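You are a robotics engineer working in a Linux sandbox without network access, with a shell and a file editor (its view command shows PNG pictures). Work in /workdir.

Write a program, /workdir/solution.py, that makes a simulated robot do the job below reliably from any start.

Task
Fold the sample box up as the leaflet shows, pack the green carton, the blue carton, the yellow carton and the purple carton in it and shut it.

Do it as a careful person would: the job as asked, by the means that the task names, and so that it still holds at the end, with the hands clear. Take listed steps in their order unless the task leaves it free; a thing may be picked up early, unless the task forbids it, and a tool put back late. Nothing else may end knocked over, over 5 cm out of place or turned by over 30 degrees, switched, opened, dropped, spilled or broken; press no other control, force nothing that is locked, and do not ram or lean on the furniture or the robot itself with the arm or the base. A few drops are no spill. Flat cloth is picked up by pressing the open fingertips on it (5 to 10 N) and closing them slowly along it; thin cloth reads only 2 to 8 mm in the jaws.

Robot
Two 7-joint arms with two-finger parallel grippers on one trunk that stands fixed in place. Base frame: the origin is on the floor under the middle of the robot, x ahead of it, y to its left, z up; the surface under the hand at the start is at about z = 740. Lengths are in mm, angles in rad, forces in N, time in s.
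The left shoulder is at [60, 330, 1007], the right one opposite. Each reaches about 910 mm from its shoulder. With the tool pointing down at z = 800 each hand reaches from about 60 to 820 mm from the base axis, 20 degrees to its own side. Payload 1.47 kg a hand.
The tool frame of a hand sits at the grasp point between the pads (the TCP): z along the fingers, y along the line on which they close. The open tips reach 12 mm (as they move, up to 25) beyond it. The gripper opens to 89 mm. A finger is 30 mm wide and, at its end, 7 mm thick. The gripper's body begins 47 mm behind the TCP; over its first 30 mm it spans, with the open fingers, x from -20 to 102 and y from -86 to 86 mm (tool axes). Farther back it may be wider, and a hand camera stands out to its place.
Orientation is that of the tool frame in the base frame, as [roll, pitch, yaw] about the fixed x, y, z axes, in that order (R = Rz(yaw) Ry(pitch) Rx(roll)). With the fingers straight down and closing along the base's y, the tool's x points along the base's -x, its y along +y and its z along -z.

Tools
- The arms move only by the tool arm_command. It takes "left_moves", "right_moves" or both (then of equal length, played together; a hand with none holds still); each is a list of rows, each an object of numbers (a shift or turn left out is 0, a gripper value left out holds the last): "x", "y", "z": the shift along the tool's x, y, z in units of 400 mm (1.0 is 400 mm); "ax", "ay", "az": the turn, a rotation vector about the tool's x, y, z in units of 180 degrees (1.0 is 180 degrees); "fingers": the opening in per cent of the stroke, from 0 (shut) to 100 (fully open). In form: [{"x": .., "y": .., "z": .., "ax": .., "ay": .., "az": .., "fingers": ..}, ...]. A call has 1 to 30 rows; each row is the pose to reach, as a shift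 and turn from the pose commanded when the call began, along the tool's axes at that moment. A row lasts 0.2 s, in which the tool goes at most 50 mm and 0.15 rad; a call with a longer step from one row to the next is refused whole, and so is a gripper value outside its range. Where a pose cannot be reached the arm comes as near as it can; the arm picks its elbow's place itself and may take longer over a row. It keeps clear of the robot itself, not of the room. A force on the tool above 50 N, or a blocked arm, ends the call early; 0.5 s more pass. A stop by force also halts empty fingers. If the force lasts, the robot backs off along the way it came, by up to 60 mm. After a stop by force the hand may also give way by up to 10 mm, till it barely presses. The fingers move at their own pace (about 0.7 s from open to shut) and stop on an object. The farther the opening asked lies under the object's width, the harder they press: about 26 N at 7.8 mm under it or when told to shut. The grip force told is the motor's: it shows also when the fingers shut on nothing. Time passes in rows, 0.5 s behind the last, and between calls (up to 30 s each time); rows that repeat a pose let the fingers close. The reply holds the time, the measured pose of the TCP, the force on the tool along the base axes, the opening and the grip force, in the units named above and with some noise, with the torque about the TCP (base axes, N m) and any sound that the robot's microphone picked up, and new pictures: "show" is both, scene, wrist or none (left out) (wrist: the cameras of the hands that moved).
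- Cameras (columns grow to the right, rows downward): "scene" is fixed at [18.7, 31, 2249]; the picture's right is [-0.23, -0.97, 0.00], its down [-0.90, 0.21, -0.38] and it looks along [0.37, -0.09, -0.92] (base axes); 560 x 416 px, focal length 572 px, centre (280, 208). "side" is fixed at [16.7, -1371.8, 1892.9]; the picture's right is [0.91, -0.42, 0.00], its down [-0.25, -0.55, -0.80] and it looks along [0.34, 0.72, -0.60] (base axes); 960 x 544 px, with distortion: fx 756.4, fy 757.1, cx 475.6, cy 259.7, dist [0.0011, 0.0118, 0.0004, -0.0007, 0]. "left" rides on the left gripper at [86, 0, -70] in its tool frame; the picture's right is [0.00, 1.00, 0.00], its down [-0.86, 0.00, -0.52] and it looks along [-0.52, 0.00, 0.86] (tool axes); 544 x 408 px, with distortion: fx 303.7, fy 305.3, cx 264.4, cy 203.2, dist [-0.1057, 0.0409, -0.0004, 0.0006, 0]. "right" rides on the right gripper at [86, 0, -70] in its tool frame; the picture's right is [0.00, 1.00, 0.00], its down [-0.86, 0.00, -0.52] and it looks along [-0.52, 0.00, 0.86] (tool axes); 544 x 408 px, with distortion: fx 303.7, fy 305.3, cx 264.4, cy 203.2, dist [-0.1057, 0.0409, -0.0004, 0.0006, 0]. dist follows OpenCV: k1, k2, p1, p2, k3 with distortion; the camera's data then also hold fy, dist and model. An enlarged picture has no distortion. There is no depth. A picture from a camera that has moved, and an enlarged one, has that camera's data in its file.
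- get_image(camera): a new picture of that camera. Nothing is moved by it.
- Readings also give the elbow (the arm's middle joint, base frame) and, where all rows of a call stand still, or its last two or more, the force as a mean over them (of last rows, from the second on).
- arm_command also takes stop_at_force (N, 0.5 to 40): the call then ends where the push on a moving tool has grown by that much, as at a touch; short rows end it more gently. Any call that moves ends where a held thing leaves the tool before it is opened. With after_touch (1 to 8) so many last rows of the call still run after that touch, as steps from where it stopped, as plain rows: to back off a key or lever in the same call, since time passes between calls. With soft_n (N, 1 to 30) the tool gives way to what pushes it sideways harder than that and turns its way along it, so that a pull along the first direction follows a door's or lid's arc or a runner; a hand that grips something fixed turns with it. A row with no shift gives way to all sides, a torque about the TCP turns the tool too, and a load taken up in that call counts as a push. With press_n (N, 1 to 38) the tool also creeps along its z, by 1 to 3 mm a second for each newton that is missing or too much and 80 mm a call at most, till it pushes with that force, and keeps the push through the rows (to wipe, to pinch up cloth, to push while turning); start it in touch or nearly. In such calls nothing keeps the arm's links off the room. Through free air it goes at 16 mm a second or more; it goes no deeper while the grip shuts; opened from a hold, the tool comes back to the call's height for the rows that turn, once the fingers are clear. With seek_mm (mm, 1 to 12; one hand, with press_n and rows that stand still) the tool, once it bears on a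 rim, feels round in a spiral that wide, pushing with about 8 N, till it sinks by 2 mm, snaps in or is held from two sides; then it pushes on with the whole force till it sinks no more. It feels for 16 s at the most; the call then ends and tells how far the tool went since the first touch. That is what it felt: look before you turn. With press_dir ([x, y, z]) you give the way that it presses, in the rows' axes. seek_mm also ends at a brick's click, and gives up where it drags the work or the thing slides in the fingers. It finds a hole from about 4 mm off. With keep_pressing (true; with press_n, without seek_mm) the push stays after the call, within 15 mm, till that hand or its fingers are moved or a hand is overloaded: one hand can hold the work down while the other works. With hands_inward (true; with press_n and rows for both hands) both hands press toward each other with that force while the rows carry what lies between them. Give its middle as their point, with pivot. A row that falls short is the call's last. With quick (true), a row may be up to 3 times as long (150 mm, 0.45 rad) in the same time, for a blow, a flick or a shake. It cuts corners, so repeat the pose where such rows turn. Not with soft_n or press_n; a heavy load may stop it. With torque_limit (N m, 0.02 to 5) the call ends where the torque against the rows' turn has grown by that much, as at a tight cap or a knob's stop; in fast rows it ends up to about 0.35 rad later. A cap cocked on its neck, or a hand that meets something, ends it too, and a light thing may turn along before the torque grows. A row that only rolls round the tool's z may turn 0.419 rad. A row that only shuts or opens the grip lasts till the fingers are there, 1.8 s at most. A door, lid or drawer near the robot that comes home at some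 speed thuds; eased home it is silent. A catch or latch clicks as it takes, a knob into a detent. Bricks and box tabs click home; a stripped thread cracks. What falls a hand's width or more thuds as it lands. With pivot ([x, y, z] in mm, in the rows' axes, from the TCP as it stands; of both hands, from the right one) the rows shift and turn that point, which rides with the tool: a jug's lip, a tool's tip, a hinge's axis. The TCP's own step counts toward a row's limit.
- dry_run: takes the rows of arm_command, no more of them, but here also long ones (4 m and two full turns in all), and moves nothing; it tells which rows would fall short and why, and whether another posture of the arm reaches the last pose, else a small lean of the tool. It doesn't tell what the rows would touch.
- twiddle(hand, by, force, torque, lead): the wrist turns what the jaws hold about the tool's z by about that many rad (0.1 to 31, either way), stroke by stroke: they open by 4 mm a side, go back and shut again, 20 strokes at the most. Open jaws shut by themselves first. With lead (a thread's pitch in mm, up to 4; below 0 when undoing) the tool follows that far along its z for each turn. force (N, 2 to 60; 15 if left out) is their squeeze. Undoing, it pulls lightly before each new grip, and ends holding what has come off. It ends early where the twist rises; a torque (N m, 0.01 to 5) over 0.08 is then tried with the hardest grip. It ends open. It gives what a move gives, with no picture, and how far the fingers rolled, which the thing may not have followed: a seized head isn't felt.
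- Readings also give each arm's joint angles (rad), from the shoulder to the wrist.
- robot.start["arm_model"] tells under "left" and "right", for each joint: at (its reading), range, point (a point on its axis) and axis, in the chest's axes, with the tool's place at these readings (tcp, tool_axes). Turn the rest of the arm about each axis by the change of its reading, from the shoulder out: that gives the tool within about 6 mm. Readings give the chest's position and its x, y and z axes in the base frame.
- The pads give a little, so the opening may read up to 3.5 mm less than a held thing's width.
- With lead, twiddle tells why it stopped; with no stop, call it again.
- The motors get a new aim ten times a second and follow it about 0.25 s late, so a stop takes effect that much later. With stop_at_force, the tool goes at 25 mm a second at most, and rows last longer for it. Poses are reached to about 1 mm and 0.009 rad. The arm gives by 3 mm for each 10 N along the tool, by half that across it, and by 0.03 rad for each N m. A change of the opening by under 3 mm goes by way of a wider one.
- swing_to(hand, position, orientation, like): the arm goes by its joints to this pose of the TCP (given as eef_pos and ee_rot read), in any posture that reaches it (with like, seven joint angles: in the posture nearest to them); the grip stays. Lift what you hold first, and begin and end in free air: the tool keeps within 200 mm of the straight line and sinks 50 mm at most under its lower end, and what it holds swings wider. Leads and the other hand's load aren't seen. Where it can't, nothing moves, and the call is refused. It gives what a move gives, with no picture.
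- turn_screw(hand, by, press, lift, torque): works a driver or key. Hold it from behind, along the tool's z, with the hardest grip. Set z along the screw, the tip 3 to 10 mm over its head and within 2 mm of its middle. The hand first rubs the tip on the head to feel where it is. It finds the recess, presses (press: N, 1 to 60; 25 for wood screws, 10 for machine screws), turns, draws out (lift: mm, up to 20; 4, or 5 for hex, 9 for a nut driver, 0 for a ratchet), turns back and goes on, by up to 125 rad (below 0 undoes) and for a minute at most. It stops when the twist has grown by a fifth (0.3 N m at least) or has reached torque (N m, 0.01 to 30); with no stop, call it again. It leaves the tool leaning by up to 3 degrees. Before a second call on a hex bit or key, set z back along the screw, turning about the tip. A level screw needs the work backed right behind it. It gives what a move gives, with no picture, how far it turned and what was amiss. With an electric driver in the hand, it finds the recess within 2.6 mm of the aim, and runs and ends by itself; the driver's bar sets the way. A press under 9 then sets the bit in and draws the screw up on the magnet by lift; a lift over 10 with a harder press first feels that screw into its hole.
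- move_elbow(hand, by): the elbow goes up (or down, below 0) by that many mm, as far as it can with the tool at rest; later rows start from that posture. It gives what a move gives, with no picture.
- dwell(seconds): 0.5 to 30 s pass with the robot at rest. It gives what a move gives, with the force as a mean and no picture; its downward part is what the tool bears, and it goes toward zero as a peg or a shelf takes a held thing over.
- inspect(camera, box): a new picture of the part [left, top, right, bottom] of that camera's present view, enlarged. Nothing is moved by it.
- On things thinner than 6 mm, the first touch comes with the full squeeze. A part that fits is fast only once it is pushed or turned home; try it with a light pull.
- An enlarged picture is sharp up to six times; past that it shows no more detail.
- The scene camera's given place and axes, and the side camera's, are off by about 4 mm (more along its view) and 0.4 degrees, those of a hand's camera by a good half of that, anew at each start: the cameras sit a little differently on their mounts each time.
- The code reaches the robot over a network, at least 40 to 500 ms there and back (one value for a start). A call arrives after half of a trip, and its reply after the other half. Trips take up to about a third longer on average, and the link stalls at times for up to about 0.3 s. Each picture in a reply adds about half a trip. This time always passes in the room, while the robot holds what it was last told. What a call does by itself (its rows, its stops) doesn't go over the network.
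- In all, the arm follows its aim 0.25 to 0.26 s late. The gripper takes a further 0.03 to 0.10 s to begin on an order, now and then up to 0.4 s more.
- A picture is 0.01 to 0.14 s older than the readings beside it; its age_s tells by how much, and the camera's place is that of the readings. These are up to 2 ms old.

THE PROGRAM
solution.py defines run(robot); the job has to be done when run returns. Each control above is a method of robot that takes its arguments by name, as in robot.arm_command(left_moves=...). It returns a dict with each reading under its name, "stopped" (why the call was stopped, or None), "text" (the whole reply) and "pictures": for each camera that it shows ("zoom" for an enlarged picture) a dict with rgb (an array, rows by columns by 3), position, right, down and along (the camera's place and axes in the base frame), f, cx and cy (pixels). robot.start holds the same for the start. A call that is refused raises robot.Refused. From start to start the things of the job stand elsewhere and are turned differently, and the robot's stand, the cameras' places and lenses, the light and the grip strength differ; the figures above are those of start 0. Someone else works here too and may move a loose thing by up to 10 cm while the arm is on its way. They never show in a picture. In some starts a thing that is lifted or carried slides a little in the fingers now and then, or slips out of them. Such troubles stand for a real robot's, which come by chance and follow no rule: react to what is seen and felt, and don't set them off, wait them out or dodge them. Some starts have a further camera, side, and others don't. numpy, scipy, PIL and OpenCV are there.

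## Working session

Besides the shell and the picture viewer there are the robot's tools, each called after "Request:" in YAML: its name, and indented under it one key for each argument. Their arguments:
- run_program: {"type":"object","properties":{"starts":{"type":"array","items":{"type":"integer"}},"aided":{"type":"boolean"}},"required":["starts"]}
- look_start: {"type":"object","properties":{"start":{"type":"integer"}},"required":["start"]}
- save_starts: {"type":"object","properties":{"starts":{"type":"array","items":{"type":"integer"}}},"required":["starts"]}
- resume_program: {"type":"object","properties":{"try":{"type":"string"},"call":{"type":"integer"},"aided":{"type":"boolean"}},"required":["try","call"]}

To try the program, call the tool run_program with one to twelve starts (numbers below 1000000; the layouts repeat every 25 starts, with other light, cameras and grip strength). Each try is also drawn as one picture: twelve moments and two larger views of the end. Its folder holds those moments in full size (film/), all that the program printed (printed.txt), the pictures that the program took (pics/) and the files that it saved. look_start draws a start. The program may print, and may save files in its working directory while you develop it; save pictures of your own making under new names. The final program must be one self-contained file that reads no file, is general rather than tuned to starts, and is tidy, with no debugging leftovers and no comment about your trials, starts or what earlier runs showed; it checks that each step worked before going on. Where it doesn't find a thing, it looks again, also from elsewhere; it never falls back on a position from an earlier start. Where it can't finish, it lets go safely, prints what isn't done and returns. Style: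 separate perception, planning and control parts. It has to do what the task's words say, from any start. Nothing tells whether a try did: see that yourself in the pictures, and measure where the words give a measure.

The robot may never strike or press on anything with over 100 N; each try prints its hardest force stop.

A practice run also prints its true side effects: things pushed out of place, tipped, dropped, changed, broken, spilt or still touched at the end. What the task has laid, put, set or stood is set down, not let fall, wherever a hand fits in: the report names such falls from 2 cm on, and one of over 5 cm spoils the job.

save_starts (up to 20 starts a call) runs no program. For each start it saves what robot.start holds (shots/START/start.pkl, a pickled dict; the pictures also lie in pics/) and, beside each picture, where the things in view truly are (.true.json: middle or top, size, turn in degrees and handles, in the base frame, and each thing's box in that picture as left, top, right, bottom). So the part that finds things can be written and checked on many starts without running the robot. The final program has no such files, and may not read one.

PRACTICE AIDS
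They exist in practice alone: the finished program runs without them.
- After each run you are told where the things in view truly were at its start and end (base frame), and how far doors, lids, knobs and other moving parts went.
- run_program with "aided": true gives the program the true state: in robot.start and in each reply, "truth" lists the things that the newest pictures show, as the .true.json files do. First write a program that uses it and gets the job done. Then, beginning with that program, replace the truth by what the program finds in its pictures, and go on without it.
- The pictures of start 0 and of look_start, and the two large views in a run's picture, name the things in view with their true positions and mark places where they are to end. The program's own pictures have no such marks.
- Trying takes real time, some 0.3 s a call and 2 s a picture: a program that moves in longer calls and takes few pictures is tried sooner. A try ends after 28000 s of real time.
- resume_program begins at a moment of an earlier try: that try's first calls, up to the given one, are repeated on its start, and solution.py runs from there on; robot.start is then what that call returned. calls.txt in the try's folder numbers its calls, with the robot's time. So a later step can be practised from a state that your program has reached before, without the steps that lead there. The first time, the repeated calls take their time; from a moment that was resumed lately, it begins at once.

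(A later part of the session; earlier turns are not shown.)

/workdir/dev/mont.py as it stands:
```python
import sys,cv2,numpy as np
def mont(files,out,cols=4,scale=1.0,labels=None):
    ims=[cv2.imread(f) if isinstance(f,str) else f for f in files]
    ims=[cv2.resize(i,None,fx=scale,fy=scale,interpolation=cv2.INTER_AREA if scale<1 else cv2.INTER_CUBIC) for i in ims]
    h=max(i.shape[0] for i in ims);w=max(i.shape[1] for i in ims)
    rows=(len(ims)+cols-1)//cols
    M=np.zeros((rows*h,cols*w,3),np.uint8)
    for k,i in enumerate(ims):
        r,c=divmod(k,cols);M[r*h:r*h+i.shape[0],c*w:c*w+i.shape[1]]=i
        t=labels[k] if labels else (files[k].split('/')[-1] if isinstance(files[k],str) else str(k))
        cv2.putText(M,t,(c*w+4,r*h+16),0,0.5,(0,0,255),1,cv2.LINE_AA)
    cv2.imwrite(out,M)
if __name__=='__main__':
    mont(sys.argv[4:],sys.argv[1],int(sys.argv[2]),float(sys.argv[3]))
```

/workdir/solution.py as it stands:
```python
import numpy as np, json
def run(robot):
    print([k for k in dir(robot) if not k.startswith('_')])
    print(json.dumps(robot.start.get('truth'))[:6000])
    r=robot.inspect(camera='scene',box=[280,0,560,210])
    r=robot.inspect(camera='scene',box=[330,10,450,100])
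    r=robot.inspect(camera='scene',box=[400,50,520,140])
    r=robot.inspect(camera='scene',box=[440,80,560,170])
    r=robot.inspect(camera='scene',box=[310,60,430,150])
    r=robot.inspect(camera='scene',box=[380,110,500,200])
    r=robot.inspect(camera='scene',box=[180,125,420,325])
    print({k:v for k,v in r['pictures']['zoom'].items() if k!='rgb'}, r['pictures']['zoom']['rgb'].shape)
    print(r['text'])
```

View /workdir/dev/m1.png

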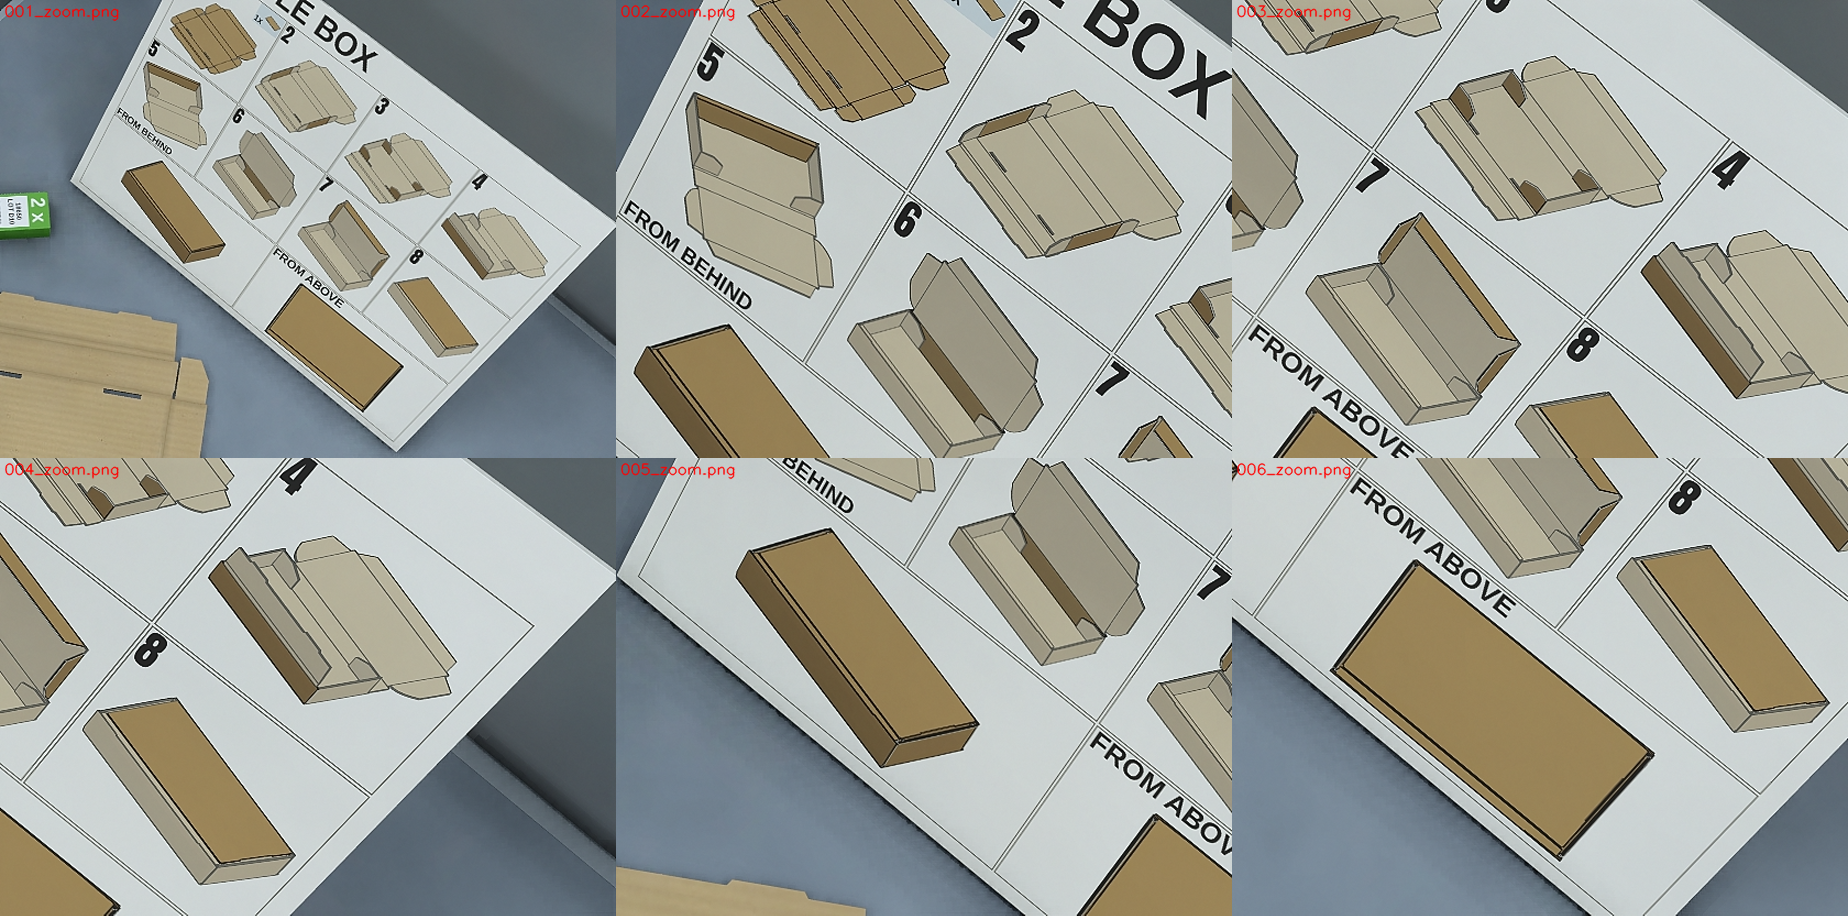

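View /workdir/runs/003_start5/pics/007_zoom.png

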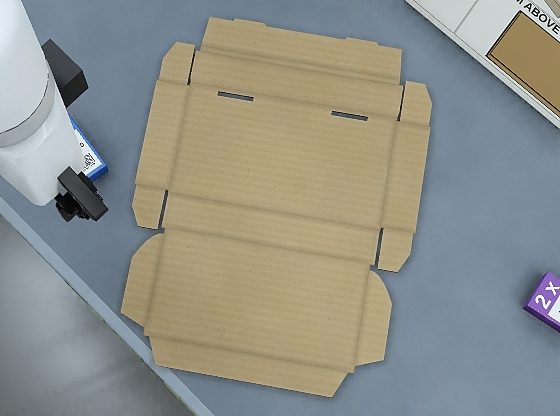

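```bash
cd /workdir; python3 - <<'E'
import json,numpy as np,glob,collections
acc=collections.defaultdict(list)
for i in range(25):
    t={}
    for f in glob.glob(f'shots/{i}/pics/*.true.json'):
        for x in json.load(open(f))['things']: t[x['name']]=x
    b=t['sample box']; c=np.array(b['centre']); 
    ax=[v for k,v in t.items() if k=='sample box back wall'][0]['axis']
    a=np.radians(b['yaw']); R=np.array([[np.cos(a),-np.sin(a),0],[np.sin(a),np.cos(a),0],[0,0,1]])
    for k,v in t.items():
        if k.startswith('sample box ') and 'pivot' in v:
            acc[k].append(np.r_[R.T@(v['centre']-c),R.T@(v['pivot']-c),R.T@v['axis'],R.T@(v['handles'][0]-c) if 'handles' in v else [0,0,0],v['shut_open']])
        elif k=='sample box inside': acc[k].append(R.T@(v['top']-c))
        elif not 'carton' in k: acc[k].append(np.r_[v.get('centre',[0,0,0])])
np.set_printoptions(precision=1,suppress=True,linewidth=200)
for k,v in acc.items(): print(k,len(v),np.mean(v,0))
E
```

```text
Traceback (most recent call last):
  File "<stdin>", line 8, in <module>
IndexError: list index out of range
```

```bash
cd /workdir; python3 - <<'E'
import json,numpy as np,glob,collections
acc=collections.defaultdict(list)
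for i in range(25):
    t={}
    for f in glob.glob(f'shots/{i}/pics/*.true.json'):
        for x in json.load(open(f))['things']: t[x['name']]=x
    b=t['sample box']; c=np.array(b['centre']); 
    a=np.radians(b['yaw']); R=np.array([[np.cos(a),-np.sin(a),0],[np.sin(a),np.cos(a),0],[0,0,1]])
    for k,v in t.items():
        if k.startswith('sample box ') and 'pivot' in v:
            acc[k].append(np.r_[R.T@(v['centre']-c),R.T@(v['pivot']-c),R.T@v['axis'],R.T@(v['handles'][0]-c) if 'handles' in v else [0,0,0],v['shut_open']])
        elif k=='sample box inside': acc[k].append(R.T@(v['top']-c))
        elif not 'carton' in k: acc[k].append(np.r_[v.get('centre',[0,0,0])])
np.set_printoptions(precision=1,suppress=True,linewidth=200)
for k,v in acc.items(): print(k,len(v),np.mean(v,0))
E
```

```text
sample box 25 [525.9  14.2 741.9]
sample box inside 25 [-0.   1.7  1.1]
sample box lid flap 15 [  0.2 215.5   0.    0.3 202.1   0.    1.   -0.    0.    0.5 221.2   0.   90.    0. ]
sample box right lid wing 18 [114.8 150.5  -0.1 102.1 148.4   0.    0.   -1.    0.  121.2 157.8  -0.1  90.    0. ]
sample box lid 18 [  0.  148.2   0.   -0.   94.1  -0.8   1.    0.    0.    0.    0.    0.   90.    0. ]
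sample box back wall 20 [ 0.  76.7  0.   0.1 59.2  0.   1.   0.   0.   0.   0.   0.  90.   0. ]
sample box right back ear 18 [123.8  76.1   0.  124.8  55.7   0.    1.    0.    0.  119.9  90.4   0.   90.    0. ]
sample box left lid wing 14 [-114.5  150.5    0.  -102.   148.4    0.    -0.     1.     0.  -121.1  157.7    0.    90.     0. ]
sample box left back ear 16 [-123.8   75.8   -0.1 -124.8   55.6   -0.1    1.     0.     0.  -116.6   90.1   -0.1   90.     0. ]
sample box right side 22 [124.3   0.    0.  106.5   0.3   0.    0.   -1.    0.    0.    0.    0.   90.    0. ]
sample box left side 16 [-124.2   -0.1   -0.1 -106.5   -0.3    0.    -0.     1.     0.     0.     0.     0.    90.     0. ]
sample box front wall 18 [  0.1 -76.6   0.    0.1 -58.9   0.   -1.   -0.    0.    0.    0.    0.   90.    0. ]
sample box left front ear 15 [-123.8  -76.9   -0.1 -124.9  -55.6   -0.1   -1.    -0.     0.  -116.3  -92.5    0.    90.     0. ]
sample box right front ear 19 [123.8 -76.9  -0.1 124.8 -55.5   0.   -1.   -0.    0.  119.8 -92.3  -0.1  90.    0. ]
sample box wall top 14 [ -0.1 -97.6   0.    0.  -94.    0.   -1.   -0.    0.    0.    0.    0.   90.    0. ]
sample box inner wall 14 [   0.2 -117.8    0.    -0.  -100.8    0.    -1.    -0.     0.     0.1 -127.1    0.    90.     0. ]
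yellow plug 2 [ 513. -531.  746.]
blue plug 2 [ 476. -519.  746.]
red plug 2 [ 440. -506.  746.]
white plug 2 [ 453. -494.  746.]
green plug 2 [ 527. -482.  746.]
black plug 1 [ 464. -482.  746.]
box leaflet 1 [749. -64. 873.]
```

View /workdir/dev/m2.png

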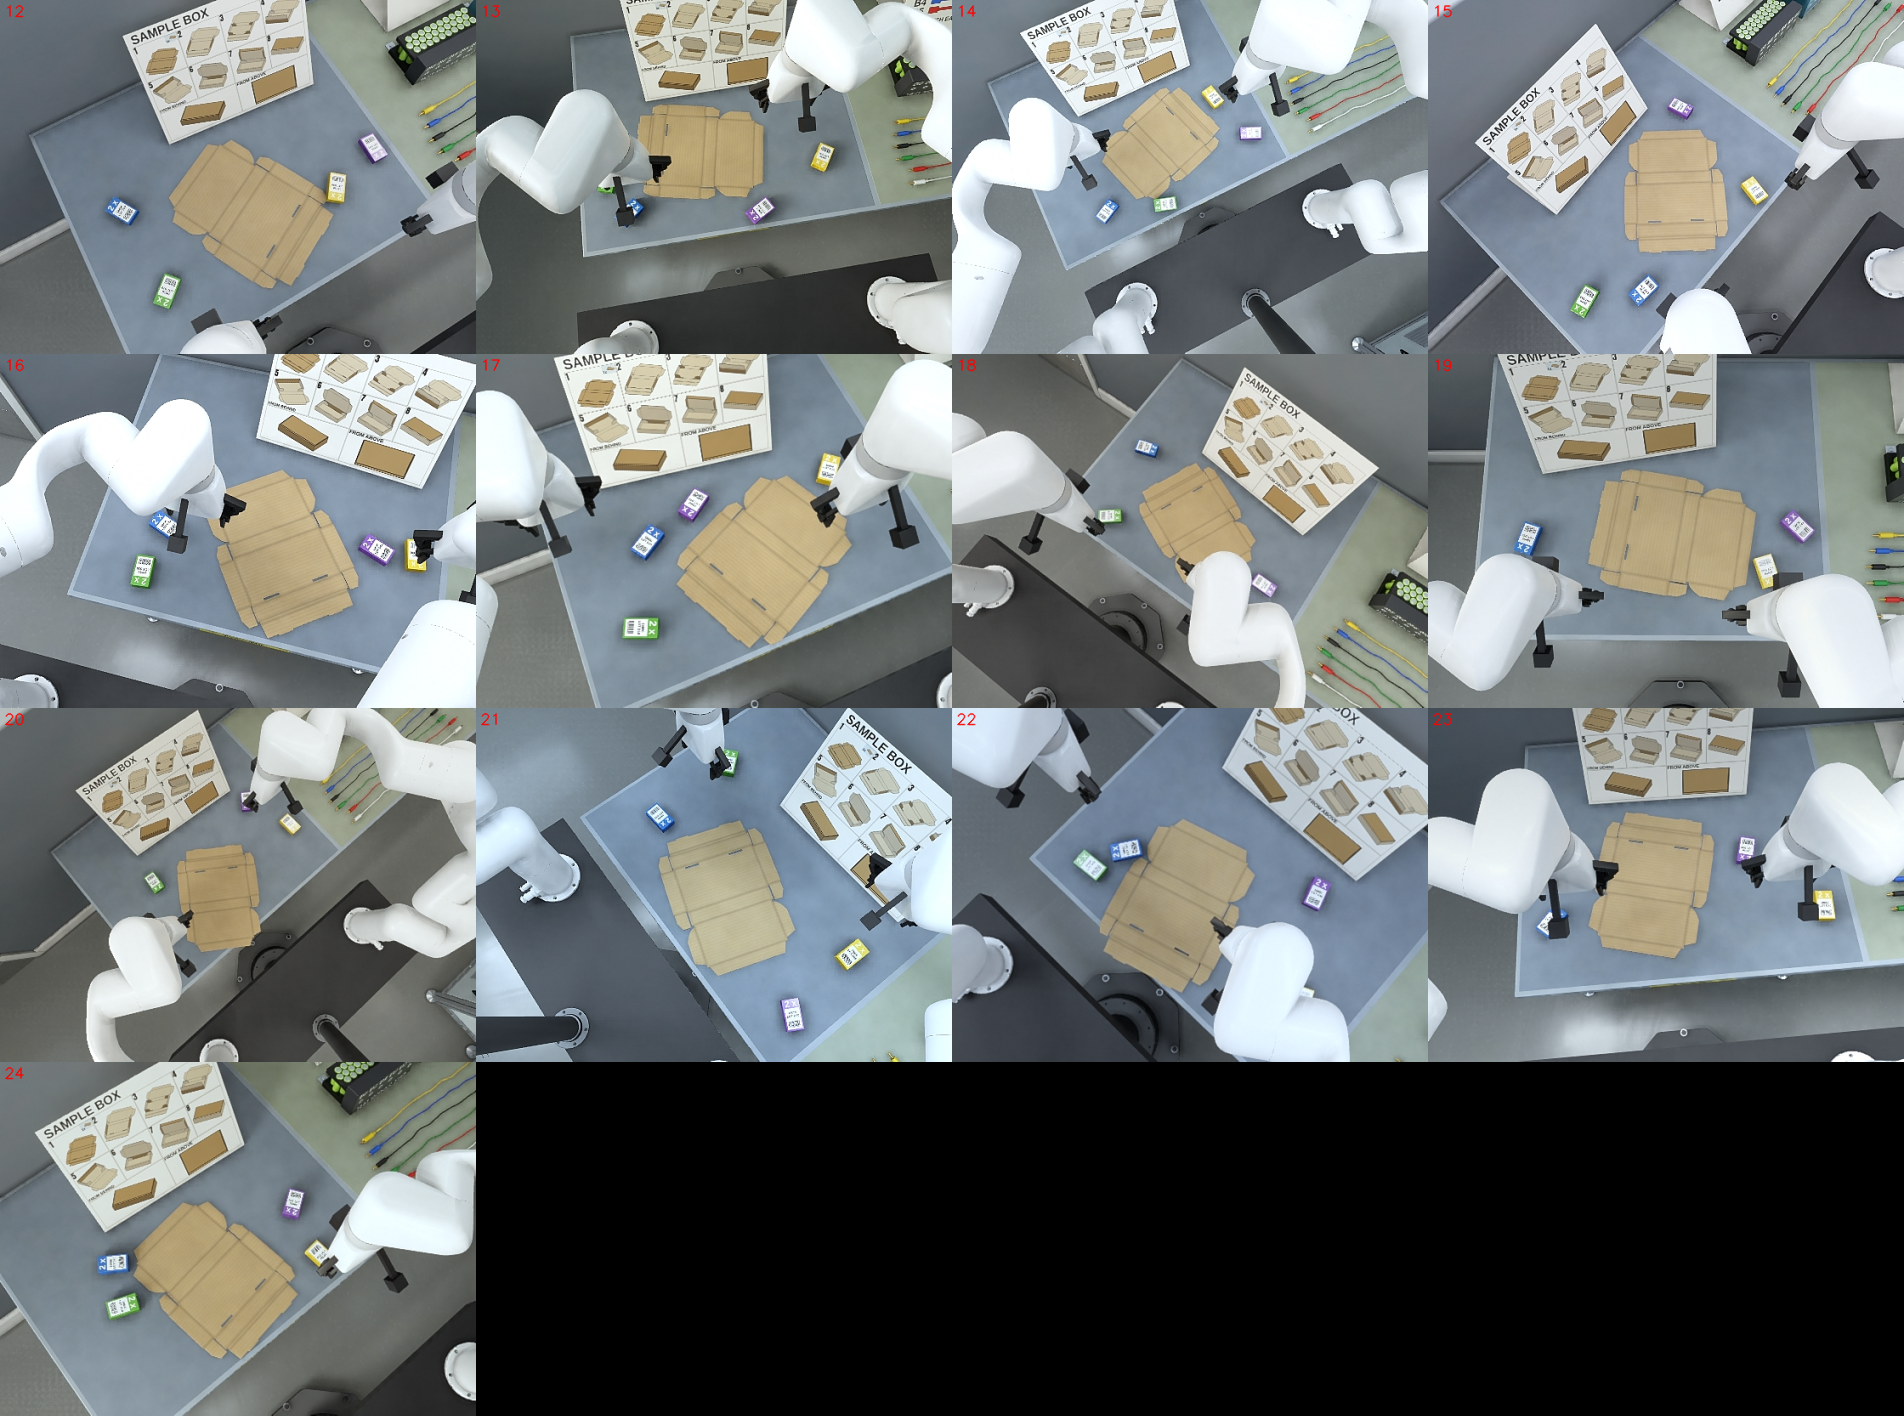

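```bash
cd /workdir
cat > dev/lib0.py <<'E'
import numpy as np, json, time, math
from scipy.spatial.transform import Rotation as Rot
np.set_printoptions(precision=1, suppress=True, linewidth=200)
def unit(v):
    v=np.asarray(v,float); return v/np.linalg.norm(v)
def Rz(d): return Rot.from_euler('z',d,degrees=True).as_matrix()
def Rx(d): return Rot.from_euler('x',d,degrees=True).as_matrix()
def Ry(d): return Rot.from_euler('y',d,degrees=True).as_matrix()
def frame(z,x):
    z=unit(z); x=np.asarray(x,float); x=unit(x-z*(x@z)); return np.c_[x,np.cross(z,x),z]
class Rig:
    def __init__(s,robot):
        s.robot=robot; s.r=robot.start; s.cmd={}; s.truth={}; s.note(s.r)
        for h in('left','right'): s.sync(h)
        s.n=0
    def note(s,r):
        s.r={**s.r,**r}
        if r.get('truth'):
            s.truth={t['name'].replace('sample box ',''):t for t in r['truth']}
        for l in r['text'].split('\n'):
            if any(w in l.lower() for w in('sound','heard','click','thud','short')): print('   !',l[:200])
        if r.get('stopped'): print('   stopped:',str(r['stopped'])[:160])
    def meas(s,h): return np.array(s.r[h+'_eef_pos']),Rot.from_euler('xyz',s.r[h+'_ee_rot']).as_matrix()
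    def F(s,h): return np.array(s.r[h+'_force'])
    def sync(s,h): s.cmd[h]=s.meas(h)
    def move(s,left=None,right=None,v=45,w=0.14,hold=0,**kw):
        paths={h:(p if isinstance(p,list) else [p]) for h,p in(('left',left),('right',right)) if p is not None}
        n=max(len(p) for p in paths.values())
        cur={h:s.cmd[h] for h in paths}; rows={h:[] for h in paths}
        for i in range(n):
            k=1; tg={}
            for h,p in paths.items():
                t=p[min(i,len(p)-1)]; tg[h]=t
                k=max(k,math.ceil(np.linalg.norm(t[0]-cur[h][0])/v),math.ceil(Rot.from_matrix(cur[h][1].T@t[1]).magnitude()/w))
            for h,t in tg.items():
                rv=Rot.from_matrix(cur[h][1].T@t[1]).as_rotvec()
                for j in range(1,k+1):
                    rows[h].append((cur[h][0]+(t[0]-cur[h][0])*j/k,cur[h][1]@Rot.from_rotvec(rv*j/k).as_matrix(),t[2] if len(t)>2 else None))
                cur[h]=t[:2]
        for h in rows: rows[h]+=[rows[h][-1]]*hold
        N=len(next(iter(rows.values())))
        for a in range(0,N,30):
            args={}
            for h in rows:
                p0,R0=s.cmd[h]; L=[]
                for p,R,f in rows[h][a:a+30]:
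                    d=R0.T@(p-p0)/400; rv=Rot.from_matrix(R0.T@R).as_rotvec()/np.pi
                    row=dict(zip(('x','y','z','ax','ay','az'),map(float,np.r_[d,rv])))
                    if f is not None: row['fingers']=float(f)
                    L.append(row)
                args[h+'_moves']=L
            r=s.robot.arm_command(**args,**kw); s.note(r)
            for h in rows:
                s.cmd[h]=rows[h][a:a+30][-1][:2]
                if r['stopped'] or 'press_n' in kw: s.cmd[h]=(s.meas(h)[0],s.cmd[h][1] if not r['stopped'] else s.meas(h)[1])
            if r['stopped']: return r
        return r
    def zoom(s,cam,p,half):
        c=s.robot.start['pictures'][cam] if cam in s.robot.start['pictures'] else s.cams[cam]
        d=np.asarray(p)-c['position']; z=d@c['along']
        u=c['cx']+c['f']*(d@c['right'])/z; v=c['cy']+c['f']*(d@c['down'])/z; k=c['f']*half/z
        H,W=c['rgb'].shape[:2]; kv=k*H/W
        r=s.robot.inspect(camera=cam,box=[int(max(0,u-k)),int(max(0,v-kv)),int(min(W,u+k)),int(min(H,v+kv))]); s.note(r); return r
    def pic(s,cam):
        r=s.robot.get_image(camera=cam); s.note(r); return r
    def angles(s): return {k:round(t['now']) for k,t in s.truth.items() if 'now' in t}
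class BoxF:
    def __init__(s,t):
        s.R=Rz(t['yaw']); s.c=np.array([t['centre'][0],t['centre'][1],740.])
    def P(s,*p): return s.c+s.R@np.array(p,float).ravel()
    def inv(s,p): return s.R.T@(np.asarray(p)-s.c)
    def pose(s,tip,z,x,f=None,reach=25):
        R=s.R@frame(z,x); return (s.P(tip)-R[:,2]*reach,R,f)
E
cat > dev/e1.py <<'E'
def run(robot):
    g=Rig(robot); B=BoxF(g.truth['sample box'])
    D=(0,0,-1)
    g.move(left=B.pose((-60,0,120),(0.3,0,-1),(0,-1,0),0),right=B.pose((155,0,120),D,(0,-1,0),0))
    print(g.r['text'])
    g.zoom('side',B.P(155,0,170),110)
    g.pic('right')
    g.move(left=B.pose((-60,0,12),(0.3,0,-1),(0,-1,0),0),right=B.pose((155,0,10),D,(0,-1,0),0),hold=2)
    print('F0',g.F('left'),g.F('right'),B.inv(g.meas('right')[0]))
    r=g.move(right=B.pose((155,0,-6),D,(0,-1,0)),v=1,stop_at_force=3)
    print(r['text'][:200]);print('touch',B.inv(g.meas('right')[0]),g.F('right'))
    z0=B.inv(g.meas('right')[0])[2]
    r=g.move(left=[g.cmd['left']]*10,press_n=15,keep_pressing=True,press_dir=list(g.cmd['left'][1].T@[0,0,-1]))
    print('press',B.inv(g.meas('left')[0]),g.F('left'))
    g.move(right=B.pose((155,0,z0+1.0),D,(0,-1,0),reach=0),hold=2)
    print('up',B.inv(g.meas('right')[0]),g.F('right'))
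    g.move(right=B.pose((140,0,z0+1.0),D,(0,-1,0),reach=0),v=1,stop_at_force=4)
    print('edge',B.inv(g.meas('right')[0]),g.F('right'),g.F('left'))
    g.zoom('side',B.P(130,0,20),110)
    x0=B.inv(g.meas('right')[0])[0]
    L=35.5
    for a in (0,5,10,15,20,30,45,60,75):
        t=np.radians(a)
        g.move(right=B.pose((x0-0.7-L*(1-np.cos(t)),0,z0+1+L*np.sin(t)*0.8),D,(0,-1,0),reach=0),v=2,hold=2)
        if a in(10,30,75): g.zoom('side',B.P(130,0,20),110)
        print(a,B.inv(g.meas('right')[0]),B.R.T@g.F('right'),g.angles().get('right side'))
    g.move(right=B.pose((170,0,80),D,(0,-1,0),reach=0))
    g.zoom('side',B.P(130,0,20),110); print(g.angles(),g.truth['sample box'])
    robot.dwell(seconds=20)
    g.zoom('side',B.P(130,0,20),110); print(g.angles())
E
cat dev/lib0.py dev/e1.py > solution.py
```

```text
(no output)
```

Request:
run_program:
  starts: [11]
  aided: true

```text
start 11: the program ran to its end; ended at 54 s after 25 calls; force stops 0; side effects: sb box is still touched; picture: runs/004_start11/film.png
truly, at the start (base frame, mm): sample box middle [469.0, 33.0, 741.0], turned -87.0 degrees; green carton middle [609.0, 268.0, 750.0], turned 91.0 degrees; sample box inside top [471.0, 33.0, 743.0], turned -87.0 degrees; blue carton middle [501.0, 304.0, 750.0], turned -3.0 degrees; yellow carton middle [682.0, -224.0, 750.0], turned -24.0 degrees; purple carton middle [582.0, -298.0, 750.0], turned -108.0 degrees; sample box left side middle [463.0, 157.0, 741.0], turned to 0.0 degrees (shut 90.0, open 0.0); sample box left front ear middle [387.0, 153.0, 741.0], turned to 0.0 degrees (shut 90.0, open 0.0); sample box left back ear middle [539.0, 160.0, 741.0], turned to 0.0 degrees (shut 90.0, open 0.0); sample box front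 wall middle [392.0, 29.0, 741.0], turned to -0.0 degrees (shut 90.0, open 0.0); sample box wall top middle [372.0, 28.0, 741.0], turned to -0.0 degrees (shut 90.0, open 0.0); red plug middle [390.0, -506.0, 746.0], turned 177.0 degrees; sample box inner wall middle [351.0, 27.0, 741.0], turned to 0.0 degrees (shut 90.0, open 0.0); blue plug middle [501.0, -494.0, 746.0], turned 177.0 degrees; yellow plug middle [538.0, -506.0, 746.0], turned 177.0 degrees; black plug middle [464.0, -482.0, 746.0], turned 177.0 degrees
truly, at the end (base frame, mm): sample box middle [471.0, 32.0, 741.0], turned -87.0 degrees; green carton middle [609.0, 268.0, 750.0], turned 91.0 degrees; sample box inside top [473.0, 32.0, 743.0], turned -87.0 degrees; blue carton middle [501.0, 304.0, 750.0], turned -3.0 degrees; yellow carton middle [682.0, -224.0, 750.0], turned -24.0 degrees; purple carton middle [582.0, -298.0, 750.0], turned -108.0 degrees; sample box left side middle [465.0, 156.0, 741.0], turned to 0.1 degrees (shut 90.0, open 0.0); sample box right side middle [477.0, -92.0, 742.0], turned to 0.0 degrees (shut 90.0, open 0.0); sample box left back ear middle [541.0, 159.0, 742.0], turned to 0.1 degrees (shut 90.0, open 0.0); sample box left front ear middle [389.0, 152.0, 742.0], turned to 0.0 degrees (shut 90.0, open 0.0); sample box front wall middle [394.0, 29.0, 742.0], turned to 0.0 degrees (shut 90.0, open 0.0); sample box back wall middle [548.0, 35.0, 741.0], turned to 0.1 degrees (shut 90.0, open 0.0); sample box right back ear middle [552.0, -88.0, 742.0], turned to 0.1 degrees (shut 90.0, open 0.0); sample box right front ear middle [400.0, -95.0, 742.0], turned to 0.1 degrees (shut 90.0, open 0.0); sample box wall top middle [373.0, 28.0, 742.0], turned to -0.0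 degrees (shut 90.0, open 0.0); sample box inner wall middle [353.0, 27.0, 742.0], turned to -0.0 degrees (shut 90.0, open 0.0)
truly, parts that move: sample box left side turns from 90 (shut) to 0 (open) degrees: 0 at the start, 0 to 0.1 on the way, 0.1 at the end; sample box left front ear turns from 90 (shut) to 0 (open) degrees: 0 at the start, 0 to 0 on the way, 0 at the end; sample box left back ear turns from 90 (shut) to 0 (open) degrees: 0 at the start, 0 to 0.1 on the way, 0.1 at the end; sample box front wall turns from 90 (shut) to 0 (open) degrees: -0 at the start, -0 to -0 on the way, 0 at the end; sample box wall top turns from 90 (shut) to 0 (open) degrees: -0 at the start, -0 to -0 on the way, -0 at the end; sample box inner wall turns from 90 (shut) to 0 (open) degrees: 0 at the start, 0 to 0 on the way, -0 at the end; sample box right side turns from 90 (shut) to 0 (open) degrees: 0 at the start, -0.1 to 0 on the way, 0 at the end; sample box right back ear turns from 90 (shut) to 0 (open) degrees: 0 at the start, 0 to 0.1 on the way, 0.1 at the end
time_s: 4.0
left_eef_pos: [466.4, 100.8, 883.3]
left_ee_rot: [-2.85, 0.002, -3.095]
left_force: [-0.5, 0.5, -0.8]
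left_ft_torque: [0.03, -0.02, 0.01]
left_width: 0.1
left_grip_force: 19.5
left_joint angles: [0.733, 0.026, -0.305, 2.316, 0.415, 0.707, -2.971]
left_elbow: [112.8, 303.2, 1300.4]
right_eef_pos: [477.8, -122.5, 884.9]
right_ee_rot: [3.14, 0.0, -3.089]
right_force: [0.2, -0.1, -0.7]
right_ft_torque: [0.01, 0.03, -0.01]
right_width: 0.0
right_grip_force: 23.1
right_joint angles: [-1.342, -0.574, 1.672, 2.142, 0.675, 1.047, 3.058]
right_elbow: [76.6, -160.0, 1247.3]
left joints allow a turn about the tool's z of: [0.0, -5.934]
right joints allow a turn about the tool's z of: [0.175, -6.283]
chest position: [-0.1, 0.0, 1007.0]
chest axes: [[1.0, 0.0, 0.0], [0.0, 1.0, 0.0], [0.0, 0.0, 1.0]]
F0 [-0.1  0.  -0.1] [-0.2 -0.3 -0.4] [155.7   1.9  34.7]
   stopped: stopped in row 13 (right hand): the force on the tool changed by as much as was asked; the commanded pose now lies on the row's line, as far along as the tool g
time_s: 10.1
left_eef_pos: [465.0, 100.4, 774.7]
left_ee_rot: [-2.853, 0.0, -3.087]
left_force: [0.6, -0.2, 0.3]
left_ft_torque: [-0.01, -0.03, 0.0]
left_width: 0.1
left_grip_force: 20.6
left_joint an
touch [154.5   0.   24.3] [-0.4  0.4  0.5]
press [-67.1   0.9  26.3] [-4.6  2.4 15.1]
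up [155.3   0.8  25.8] [ 0.3 -0.3 -0.2]
   stopped: stopped in row 12 (right hand): the force on the tool changed by as much as was asked; the commanded pose now lies on the row's line, as far along as the tool g
edge [146.  -0.  27.] [-0.9 -1.5  3.1] [-3.8  2.6 15. ]
0 [145.9   0.1  26.6] [ 1.  -2.4  5.9] 0
5 [145.8   0.1  27. ] [-0.3 -0.4  2.2] 0
10 [145.    0.5  27.6] [-0.3  1.   0.1] 0
15 [144.    0.6  30.7] [ 0.9 -0.7  0. ] 0
20 [144.    0.5  33. ] [ 0.3  0.4 -0.3] 0
30 [140.6   0.8  37.2] [-0.9  0.1  0.8] 0
45 [134.7   0.6  44.2] [ 0.1  0.1 -0.1] 0
60 [127.4  -0.1  48. ] [ 0.   0.6 -0.1] 0
75 [118.6  -0.3  50.6] [-0.3 -0.3 -1.3] 0
{'left side': 0, 'right side': 0, 'left back ear': 0, 'left front ear': 0, 'front wall': 0, 'back wall': 0, 'right back ear': 0, 'right front ear': 0, 'wall top': 0, 'inner wall': 0} {'name': 'sample box', 'centre': [471.0, 32.0, 741.0], 'size': [213.0, 118.0, 3.0], 'yaw': -87.0, 'tilt': 0, 'foot_top_z': [740.0, 743.0]}
{'left side': 0, 'right side': 0, 'left back ear': 0, 'left front ear': 0, 'front wall': 0, 'back wall': 0, 'right back ear': 0, 'right front ear': 0, 'wall top': 0, 'inner wall': 0}
```

```bash
cd /workdir; ls runs/004_start11/pics; python3 dev/mont.py dev/m1.png 2 0.8 runs/004_start11/pics/00[1-4]*.png
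```

```text
000_left.json
000_left.png
000_right.json
000_right.png
000_scene.json
000_scene.png
000_side.json
000_side.png
002_zoom.json
002_zoom.png
003_right.json
003_right.png
011_zoom.json
011_zoom.png
016_zoom.json
016_zoom.png
021_zoom.json
021_zoom.png
026_zoom.json
026_zoom.png
028_zoom.json
028_zoom.png
031_zoom.json
031_zoom.png
```

View /workdir/dev/m1.png

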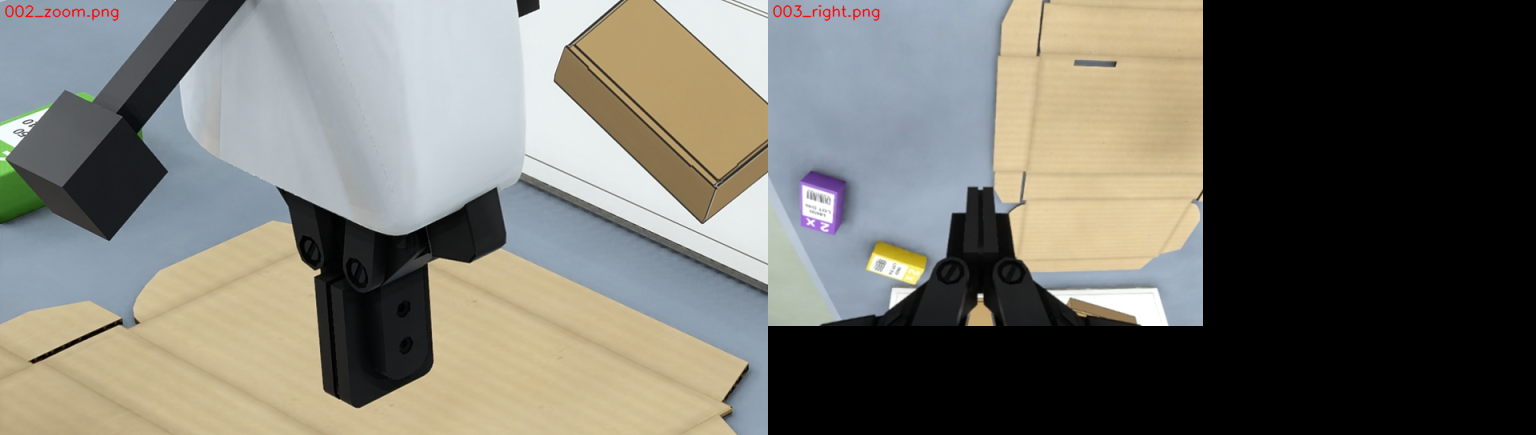

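```bash
cd /workdir; python3 dev/mont.py dev/m1.png 2 0.8 runs/004_start11/pics/01[16]*.png; grep -n "stopped" runs/004_start11/printed.txt; cat runs/004_start11/calls.txt | head -20; python3 - <<'E'
import cv2
a=cv2.imread('/workdir/runs/004_start11/pics/003_right.png')[200:408,180:360]
b=cv2.imread('/workdir/shots/0/pics/000_left.png')[230:408,0:180]
import numpy as np
g=lambda i:cv2.resize(np.clip((i/255.)**0.5*255*1.3,0,255).astype('uint8'),(720,800),interpolation=cv2.INTER_CUBIC)
cv2.imwrite('/workdir/dev/m2.png',np.hstack([g(a),g(b)]))
E
```

```text
23:   stopped: stopped in row 13 (right hand): the force on the tool changed by as much as was asked; the commanded pose now lies on the row's line, as far along as the tool g
35:   stopped: stopped in row 12 (right hand): the force on the tool changed by as much as was asked; the commanded pose now lies on the row's line, as far along as the tool g
1 4.0 s arm_command
2 4.1 s inspect
3 4.3 s get_image
4 6.8 s arm_command
5 10.1 s arm_command
6 12.7 s arm_command
7 13.9 s arm_command
8 16.9 s arm_command
9 17.0 s inspect
10 18.3 s arm_command
11 19.7 s arm_command
12 21.1 s arm_command
13 21.2 s inspect
14 22.7 s arm_command
15 24.1 s arm_command
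16 25.7 s arm_command
17 25.8 s inspect
18 27.9 s arm_command
19 29.9 s arm_command
20 31.9 s arm_command
```

View /workdir/dev/m1.png

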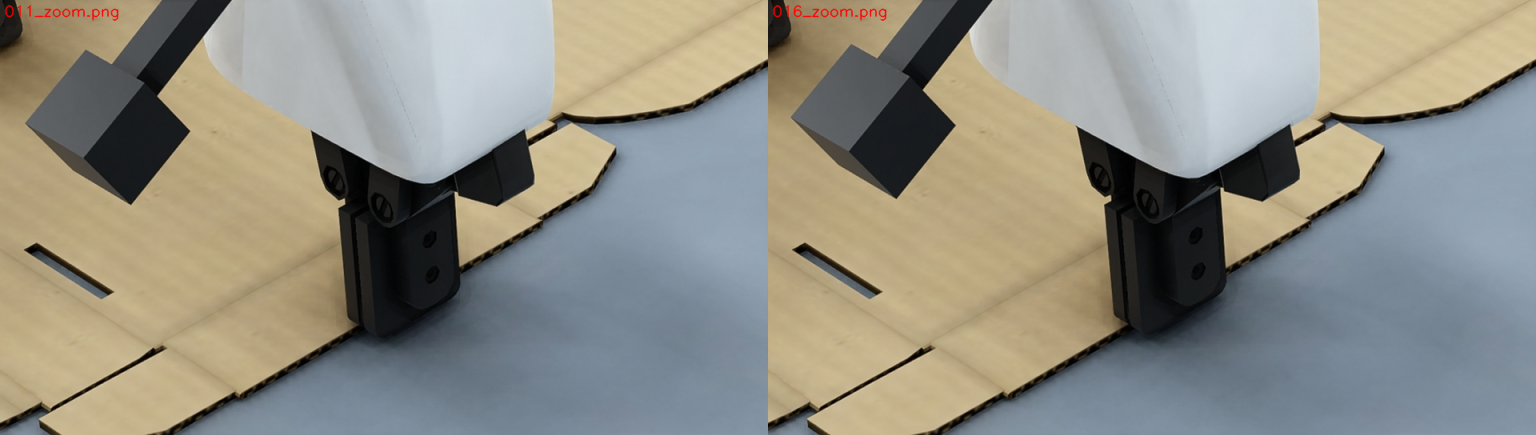

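```bash
cd /workdir; python3 - <<'E'
s=open('dev/lib0.py').read()
s=s.replace("if r.get('stopped'): print('   stopped:',str(r['stopped'])[:160])","if r.get('stopped') and (s.verbose or 'as much as was asked' not in r['stopped']): print('   stopped:',str(r['stopped'])[:400])")
s=s.replace("class Rig:\n","class Rig:\n    verbose=False\n")
s+='''
    def pad(s,tip,z,x,w,side):
        """pose with the inner tip edge of the finger on tool side (+1/-1 y) at tip; w opening mm"""
        R=s.R@frame(z,x); return (s.P(tip)-R[:,2]*reach(w)-R[:,1]*side*w/2,R,w/88.9*100)
    def padpos(s,g,h,side):
        p,R=g.meas(h); w=g.r[h+'_width']; return s.inv(p+R[:,2]*reach(w)+R[:,1]*side*w/2)
def reach(w): return 12+math.sqrt(55**2-(w/2-9)**2)-42.04
'''
open('dev/lib0.py','w').write(s)
E
cat > dev/e1.py <<'E'
def run(robot):
    g=Rig(robot); B=BoxF(g.truth['sample box'])
    D=(0,0,-1); C=(0,-1,0); w=60
    al=np.radians(10); Z=(-np.sin(al),0,-np.cos(al))
    sd=-1
    g.move(left=B.pose((-70,0,120),(0.3,0,-1),C,0),right=B.pad((150,0,120),Z,C,w,sd))
    g.move(left=B.pose((-70,0,8),(0.3,0,-1),C,0),right=B.pad((150,0,8),Z,C,w,sd),hold=2)
    print('F0',g.F('left'),g.F('right'),B.padpos(g,'right',sd),g.r['right_width'])
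    g.verbose=True
    r=g.move(right=B.pad((150,0,-6),Z,C,w,sd),v=1,stop_at_force=3)
    g.verbose=False
    print('touch',B.padpos(g,'right',sd),g.F('right'))
    z0=B.padpos(g,'right',sd)[2]
    r=g.move(left=[g.cmd['left']]*10,press_n=15,keep_pressing=True,press_dir=list(g.cmd['left'][1].T@[0,0,-1]))
    print('press',B.inv(g.meas('left')[0]),g.F('left'))
    g.move(right=B.pad((150,0,z0-0.3),Z,C,w,sd),hold=2)
    print('dn',B.padpos(g,'right',sd),g.F('right'))
    g.move(right=B.pad((135,0,z0-0.3),Z,C,w,sd),v=1,stop_at_force=4)
    print('edge',B.padpos(g,'right',sd),B.R.T@g.F('right'),B.R.T@g.F('left'))
    g.zoom('side',B.P(130,0,20),110)
    x0=B.padpos(g,'right',sd)[0]
    L=35.5
    for a in (0,5,10,15,20,30,45,60,75,90):
        t=np.radians(a)
        g.move(right=B.pad((x0-0.7-L*(1-np.cos(t)),0,z0+L*np.sin(t)*0.8),Z,C,w,sd),v=2,hold=2)
        if a in(10,30,90): g.zoom('side',B.P(130,0,20),110)
        print(a,B.padpos(g,'right',sd),B.R.T@g.F('right'),g.angles().get('right side'))
    g.move(right=B.pad((140,0,60),Z,C,w,sd))
    g.zoom('side',B.P(130,0,20),110); print(g.angles(),g.truth['sample box'])
    robot.dwell(seconds=20)
    g.zoom('side',B.P(130,0,20),110); print(g.angles())
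E
cat dev/lib0.py dev/e1.py > solution.py
```

```text
(no output)
```

Request:
run_program:
  starts: [11]
  aided: true

```text
start 11: the program ran to its end; ended at 55 s after 24 calls; force stops 0; side effects: sb box is still touched; picture: runs/005_start11/film.png
truly, at the start (base frame, mm): sample box middle [469.0, 33.0, 741.0], turned -87.0 degrees; green carton middle [609.0, 268.0, 750.0], turned 91.0 degrees; sample box inside top [471.0, 33.0, 743.0], turned -87.0 degrees; blue carton middle [501.0, 304.0, 750.0], turned -3.0 degrees; yellow carton middle [682.0, -224.0, 750.0], turned -24.0 degrees; purple carton middle [582.0, -298.0, 750.0], turned -108.0 degrees; sample box left side middle [463.0, 157.0, 741.0], turned to 0.0 degrees (shut 90.0, open 0.0); sample box left front ear middle [387.0, 153.0, 741.0], turned to 0.0 degrees (shut 90.0, open 0.0); sample box left back ear middle [539.0, 160.0, 741.0], turned to 0.0 degrees (shut 90.0, open 0.0); sample box front wall middle [392.0, 29.0, 741.0], turned to -0.0 degrees (shut 90.0, open 0.0); sample box wall top middle [372.0, 28.0, 741.0], turned to -0.0 degrees (shut 90.0, open 0.0); red plug middle [390.0, -506.0, 746.0], turned 177.0 degrees; sample box inner wall middle [351.0, 27.0, 741.0], turned to 0.0 degrees (shut 90.0, open 0.0); blue plug middle [501.0, -494.0, 746.0], turned 177.0 degrees; yellow plug middle [538.0, -506.0, 746.0], turned 177.0 degrees; black plug middle [464.0, -482.0, 746.0], turned 177.0 degrees
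truly, at the end (base frame, mm): sample box middle [471.0, 32.0, 741.0], turned -87.0 degrees; green carton middle [609.0, 268.0, 750.0], turned 91.0 degrees; sample box inside top [473.0, 32.0, 743.0], turned -87.0 degrees; blue carton middle [501.0, 304.0, 750.0], turned -3.0 degrees; yellow carton middle [682.0, -224.0, 750.0], turned -24.0 degrees; purple carton middle [582.0, -298.0, 750.0], turned -108.0 degrees; sample box left side middle [466.0, 156.0, 741.0], turned to 0.1 degrees (shut 90.0, open 0.0); sample box right side middle [477.0, -92.0, 742.0], turned to 0.8 degrees (shut 90.0, open 0.0); sample box left front ear middle [389.0, 152.0, 742.0], turned to 0.0 degrees (shut 90.0, open 0.0); sample box left back ear middle [541.0, 159.0, 742.0], turned to 0.1 degrees (shut 90.0, open 0.0); sample box right front ear middle [400.0, -95.0, 742.0], turned to 0.0 degrees (shut 90.0, open 0.0); sample box front wall middle [395.0, 29.0, 742.0], turned to 0.0 degrees (shut 90.0, open 0.0); sample box back wall middle [548.0, 36.0, 741.0], turned to 0.1 degrees (shut 90.0, open 0.0); sample box right back ear middle [553.0, -88.0, 742.0], turned to 0.1 degrees (shut 90.0, open 0.0); sample box wall top middle [374.0, 28.0, 742.0], turned to -0.0 degrees (shut 90.0, open 0.0); sample box inner wall middle [353.0, 27.0, 742.0], turned to -0.0 degrees (shut 90.0, open 0.0)
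truly, parts that move: sample box left side turns from 90 (shut) to 0 (open) degrees: 0 at the start, 0 to 0.1 on the way, 0.1 at the end; sample box left front ear turns from 90 (shut) to 0 (open) degrees: 0 at the start, 0 to 0 on the way, 0 at the end; sample box left back ear turns from 90 (shut) to 0 (open) degrees: 0 at the start, 0 to 0.1 on the way, 0.1 at the end; sample box front wall turns from 90 (shut) to 0 (open) degrees: -0 at the start, -0 to -0 on the way, 0 at the end; sample box wall top turns from 90 (shut) to 0 (open) degrees: -0 at the start, -0 to -0 on the way, -0 at the end; sample box inner wall turns from 90 (shut) to 0 (open) degrees: 0 at the start, 0 to 0 on the way, -0 at the end; sample box right side turns from 90 (shut) to 0 (open) degrees: 0 at the start, 0 to 4 on the way, 0.8 at the end; sample box right back ear turns from 90 (shut) to 0 (open) degrees: 0 at the start, 0 to 0.1 on the way, 0.1 at the end
F0 [-0.5 -0.4 -0.6] [0.  0.3 0.6] [150.5   1.9   7.8] 59.8
   stopped: stopped in row 9 (right hand): the force on the tool changed by as much as was asked; the commanded pose now lies on the row's line, as far along as the tool got
touch [149.9   0.7   1.1] [-0.7  0.1  1.1]
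press [-77.4   0.2  26.6] [-4.5  2.2 14.8]
dn [149.9   0.5   1.3] [-0.4 -0.5  0.2]
edge [141.8  -0.2   1.9] [ 1.2 -0.8  0.2] [-2.3 -4.4 14.6]
0 [141.7  -0.7   1.2] [1.5 2.2 1.5] 0
5 [141.7  -0.1   1.9] [ 2.7  0.2 -0.2] 1
10 [141.3   0.4   4.1] [ 2.7  0.8 -0.8] 4
15 [139.1  -0.8   6.4] [-0.3  0.  -1. ] 1
20 [138.2  -0.4   8.9] [ 0.2 -0.1 -1.2] 1
30 [136.1   0.2  13.3] [0.3 0.2 0.1] 1
45 [129.7  -0.1  20.3] [ 0.3  0.3 -0.2] 1
60 [121.9  -0.3  24. ] [-0.4  0.3  0.1] 1
75 [113.9  -0.9  28. ] [-0.1 -1.3 -0.2] 1
90 [105.2   0.3  28.4] [ 0.2  0.3 -0.2] 1
{'left side': 0, 'right side': 1, 'left front ear': 0, 'left back ear': 0, 'right front ear': 0, 'front wall': 0, 'back wall': 0, 'right back ear': 0, 'wall top': 0, 'inner wall': 0} {'name': 'sample box', 'centre': [471.0, 32.0, 741.0], 'size': [213.0, 118.0, 3.0], 'yaw': -87.0, 'tilt': 0, 'foot_top_z': [740.0, 743.0]}
{'left side': 0, 'right side': 1, 'left front ear': 0, 'left back ear': 0, 'right front ear': 0, 'front wall': 0, 'back wall': 0, 'right back ear': 0, 'wall top': 0, 'inner wall': 0}
```

```bash
cd /workdir; cat > dev/e1.py <<'E'
def run(robot):
    g=Rig(robot); B=BoxF(g.truth['sample box'])
    D=(0,0,-1); C=(0,-1,0); w=60
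    al=np.radians(6); Z=(-np.sin(al),0,-np.cos(al))
    sd=-1
    g.move(left=B.pose((-70,0,120),(0.3,0,-1),C,0),right=B.pad((150,0,120),Z,C,w,sd))
    g.move(left=B.pose((-70,0,8),(0.3,0,-1),C,0),right=B.pad((150,0,8),Z,C,w,sd),hold=2)
    g.move(left=B.pose((-70,0,-2),(0.3,0,-1),C,0),right=B.pad((150,0,0),Z,C,w,sd),v=2,hold=3)
    print('press',B.inv(g.meas('left')[0]),g.F('left'),B.padpos(g,'right',sd),g.F('right'))
    g.move(right=B.pad((139,0,0),Z,C,w,sd),v=1,hold=3)
    print('edge',B.padpos(g,'right',sd),B.R.T@g.F('right'),B.R.T@g.F('left'),g.r['right_width'])
    x0=139
    L=35.5
    for a in (5,10,15,20,30,45,60,75,90):
        t=np.radians(a)
        g.move(right=B.pad((x0-L*(1-np.cos(t)),0,L*np.sin(t)*0.8),Z,C,w,sd),v=2,hold=3)
        if a in(10,30,60,90): g.zoom('side',B.P(130,0,20),110)
        print(a,B.padpos(g,'right',sd),B.R.T@g.F('right'),g.angles().get('right side'))
    g.move(right=B.pad((140,0,60),Z,C,w,sd))
    g.zoom('side',B.P(130,0,20),110); print(g.angles(),g.truth['sample box'])
    robot.dwell(seconds=20)
    g.zoom('side',B.P(130,0,20),110); print(g.angles())
E
cat dev/lib0.py dev/e1.py > solution.py
```

```text
(no output)
```

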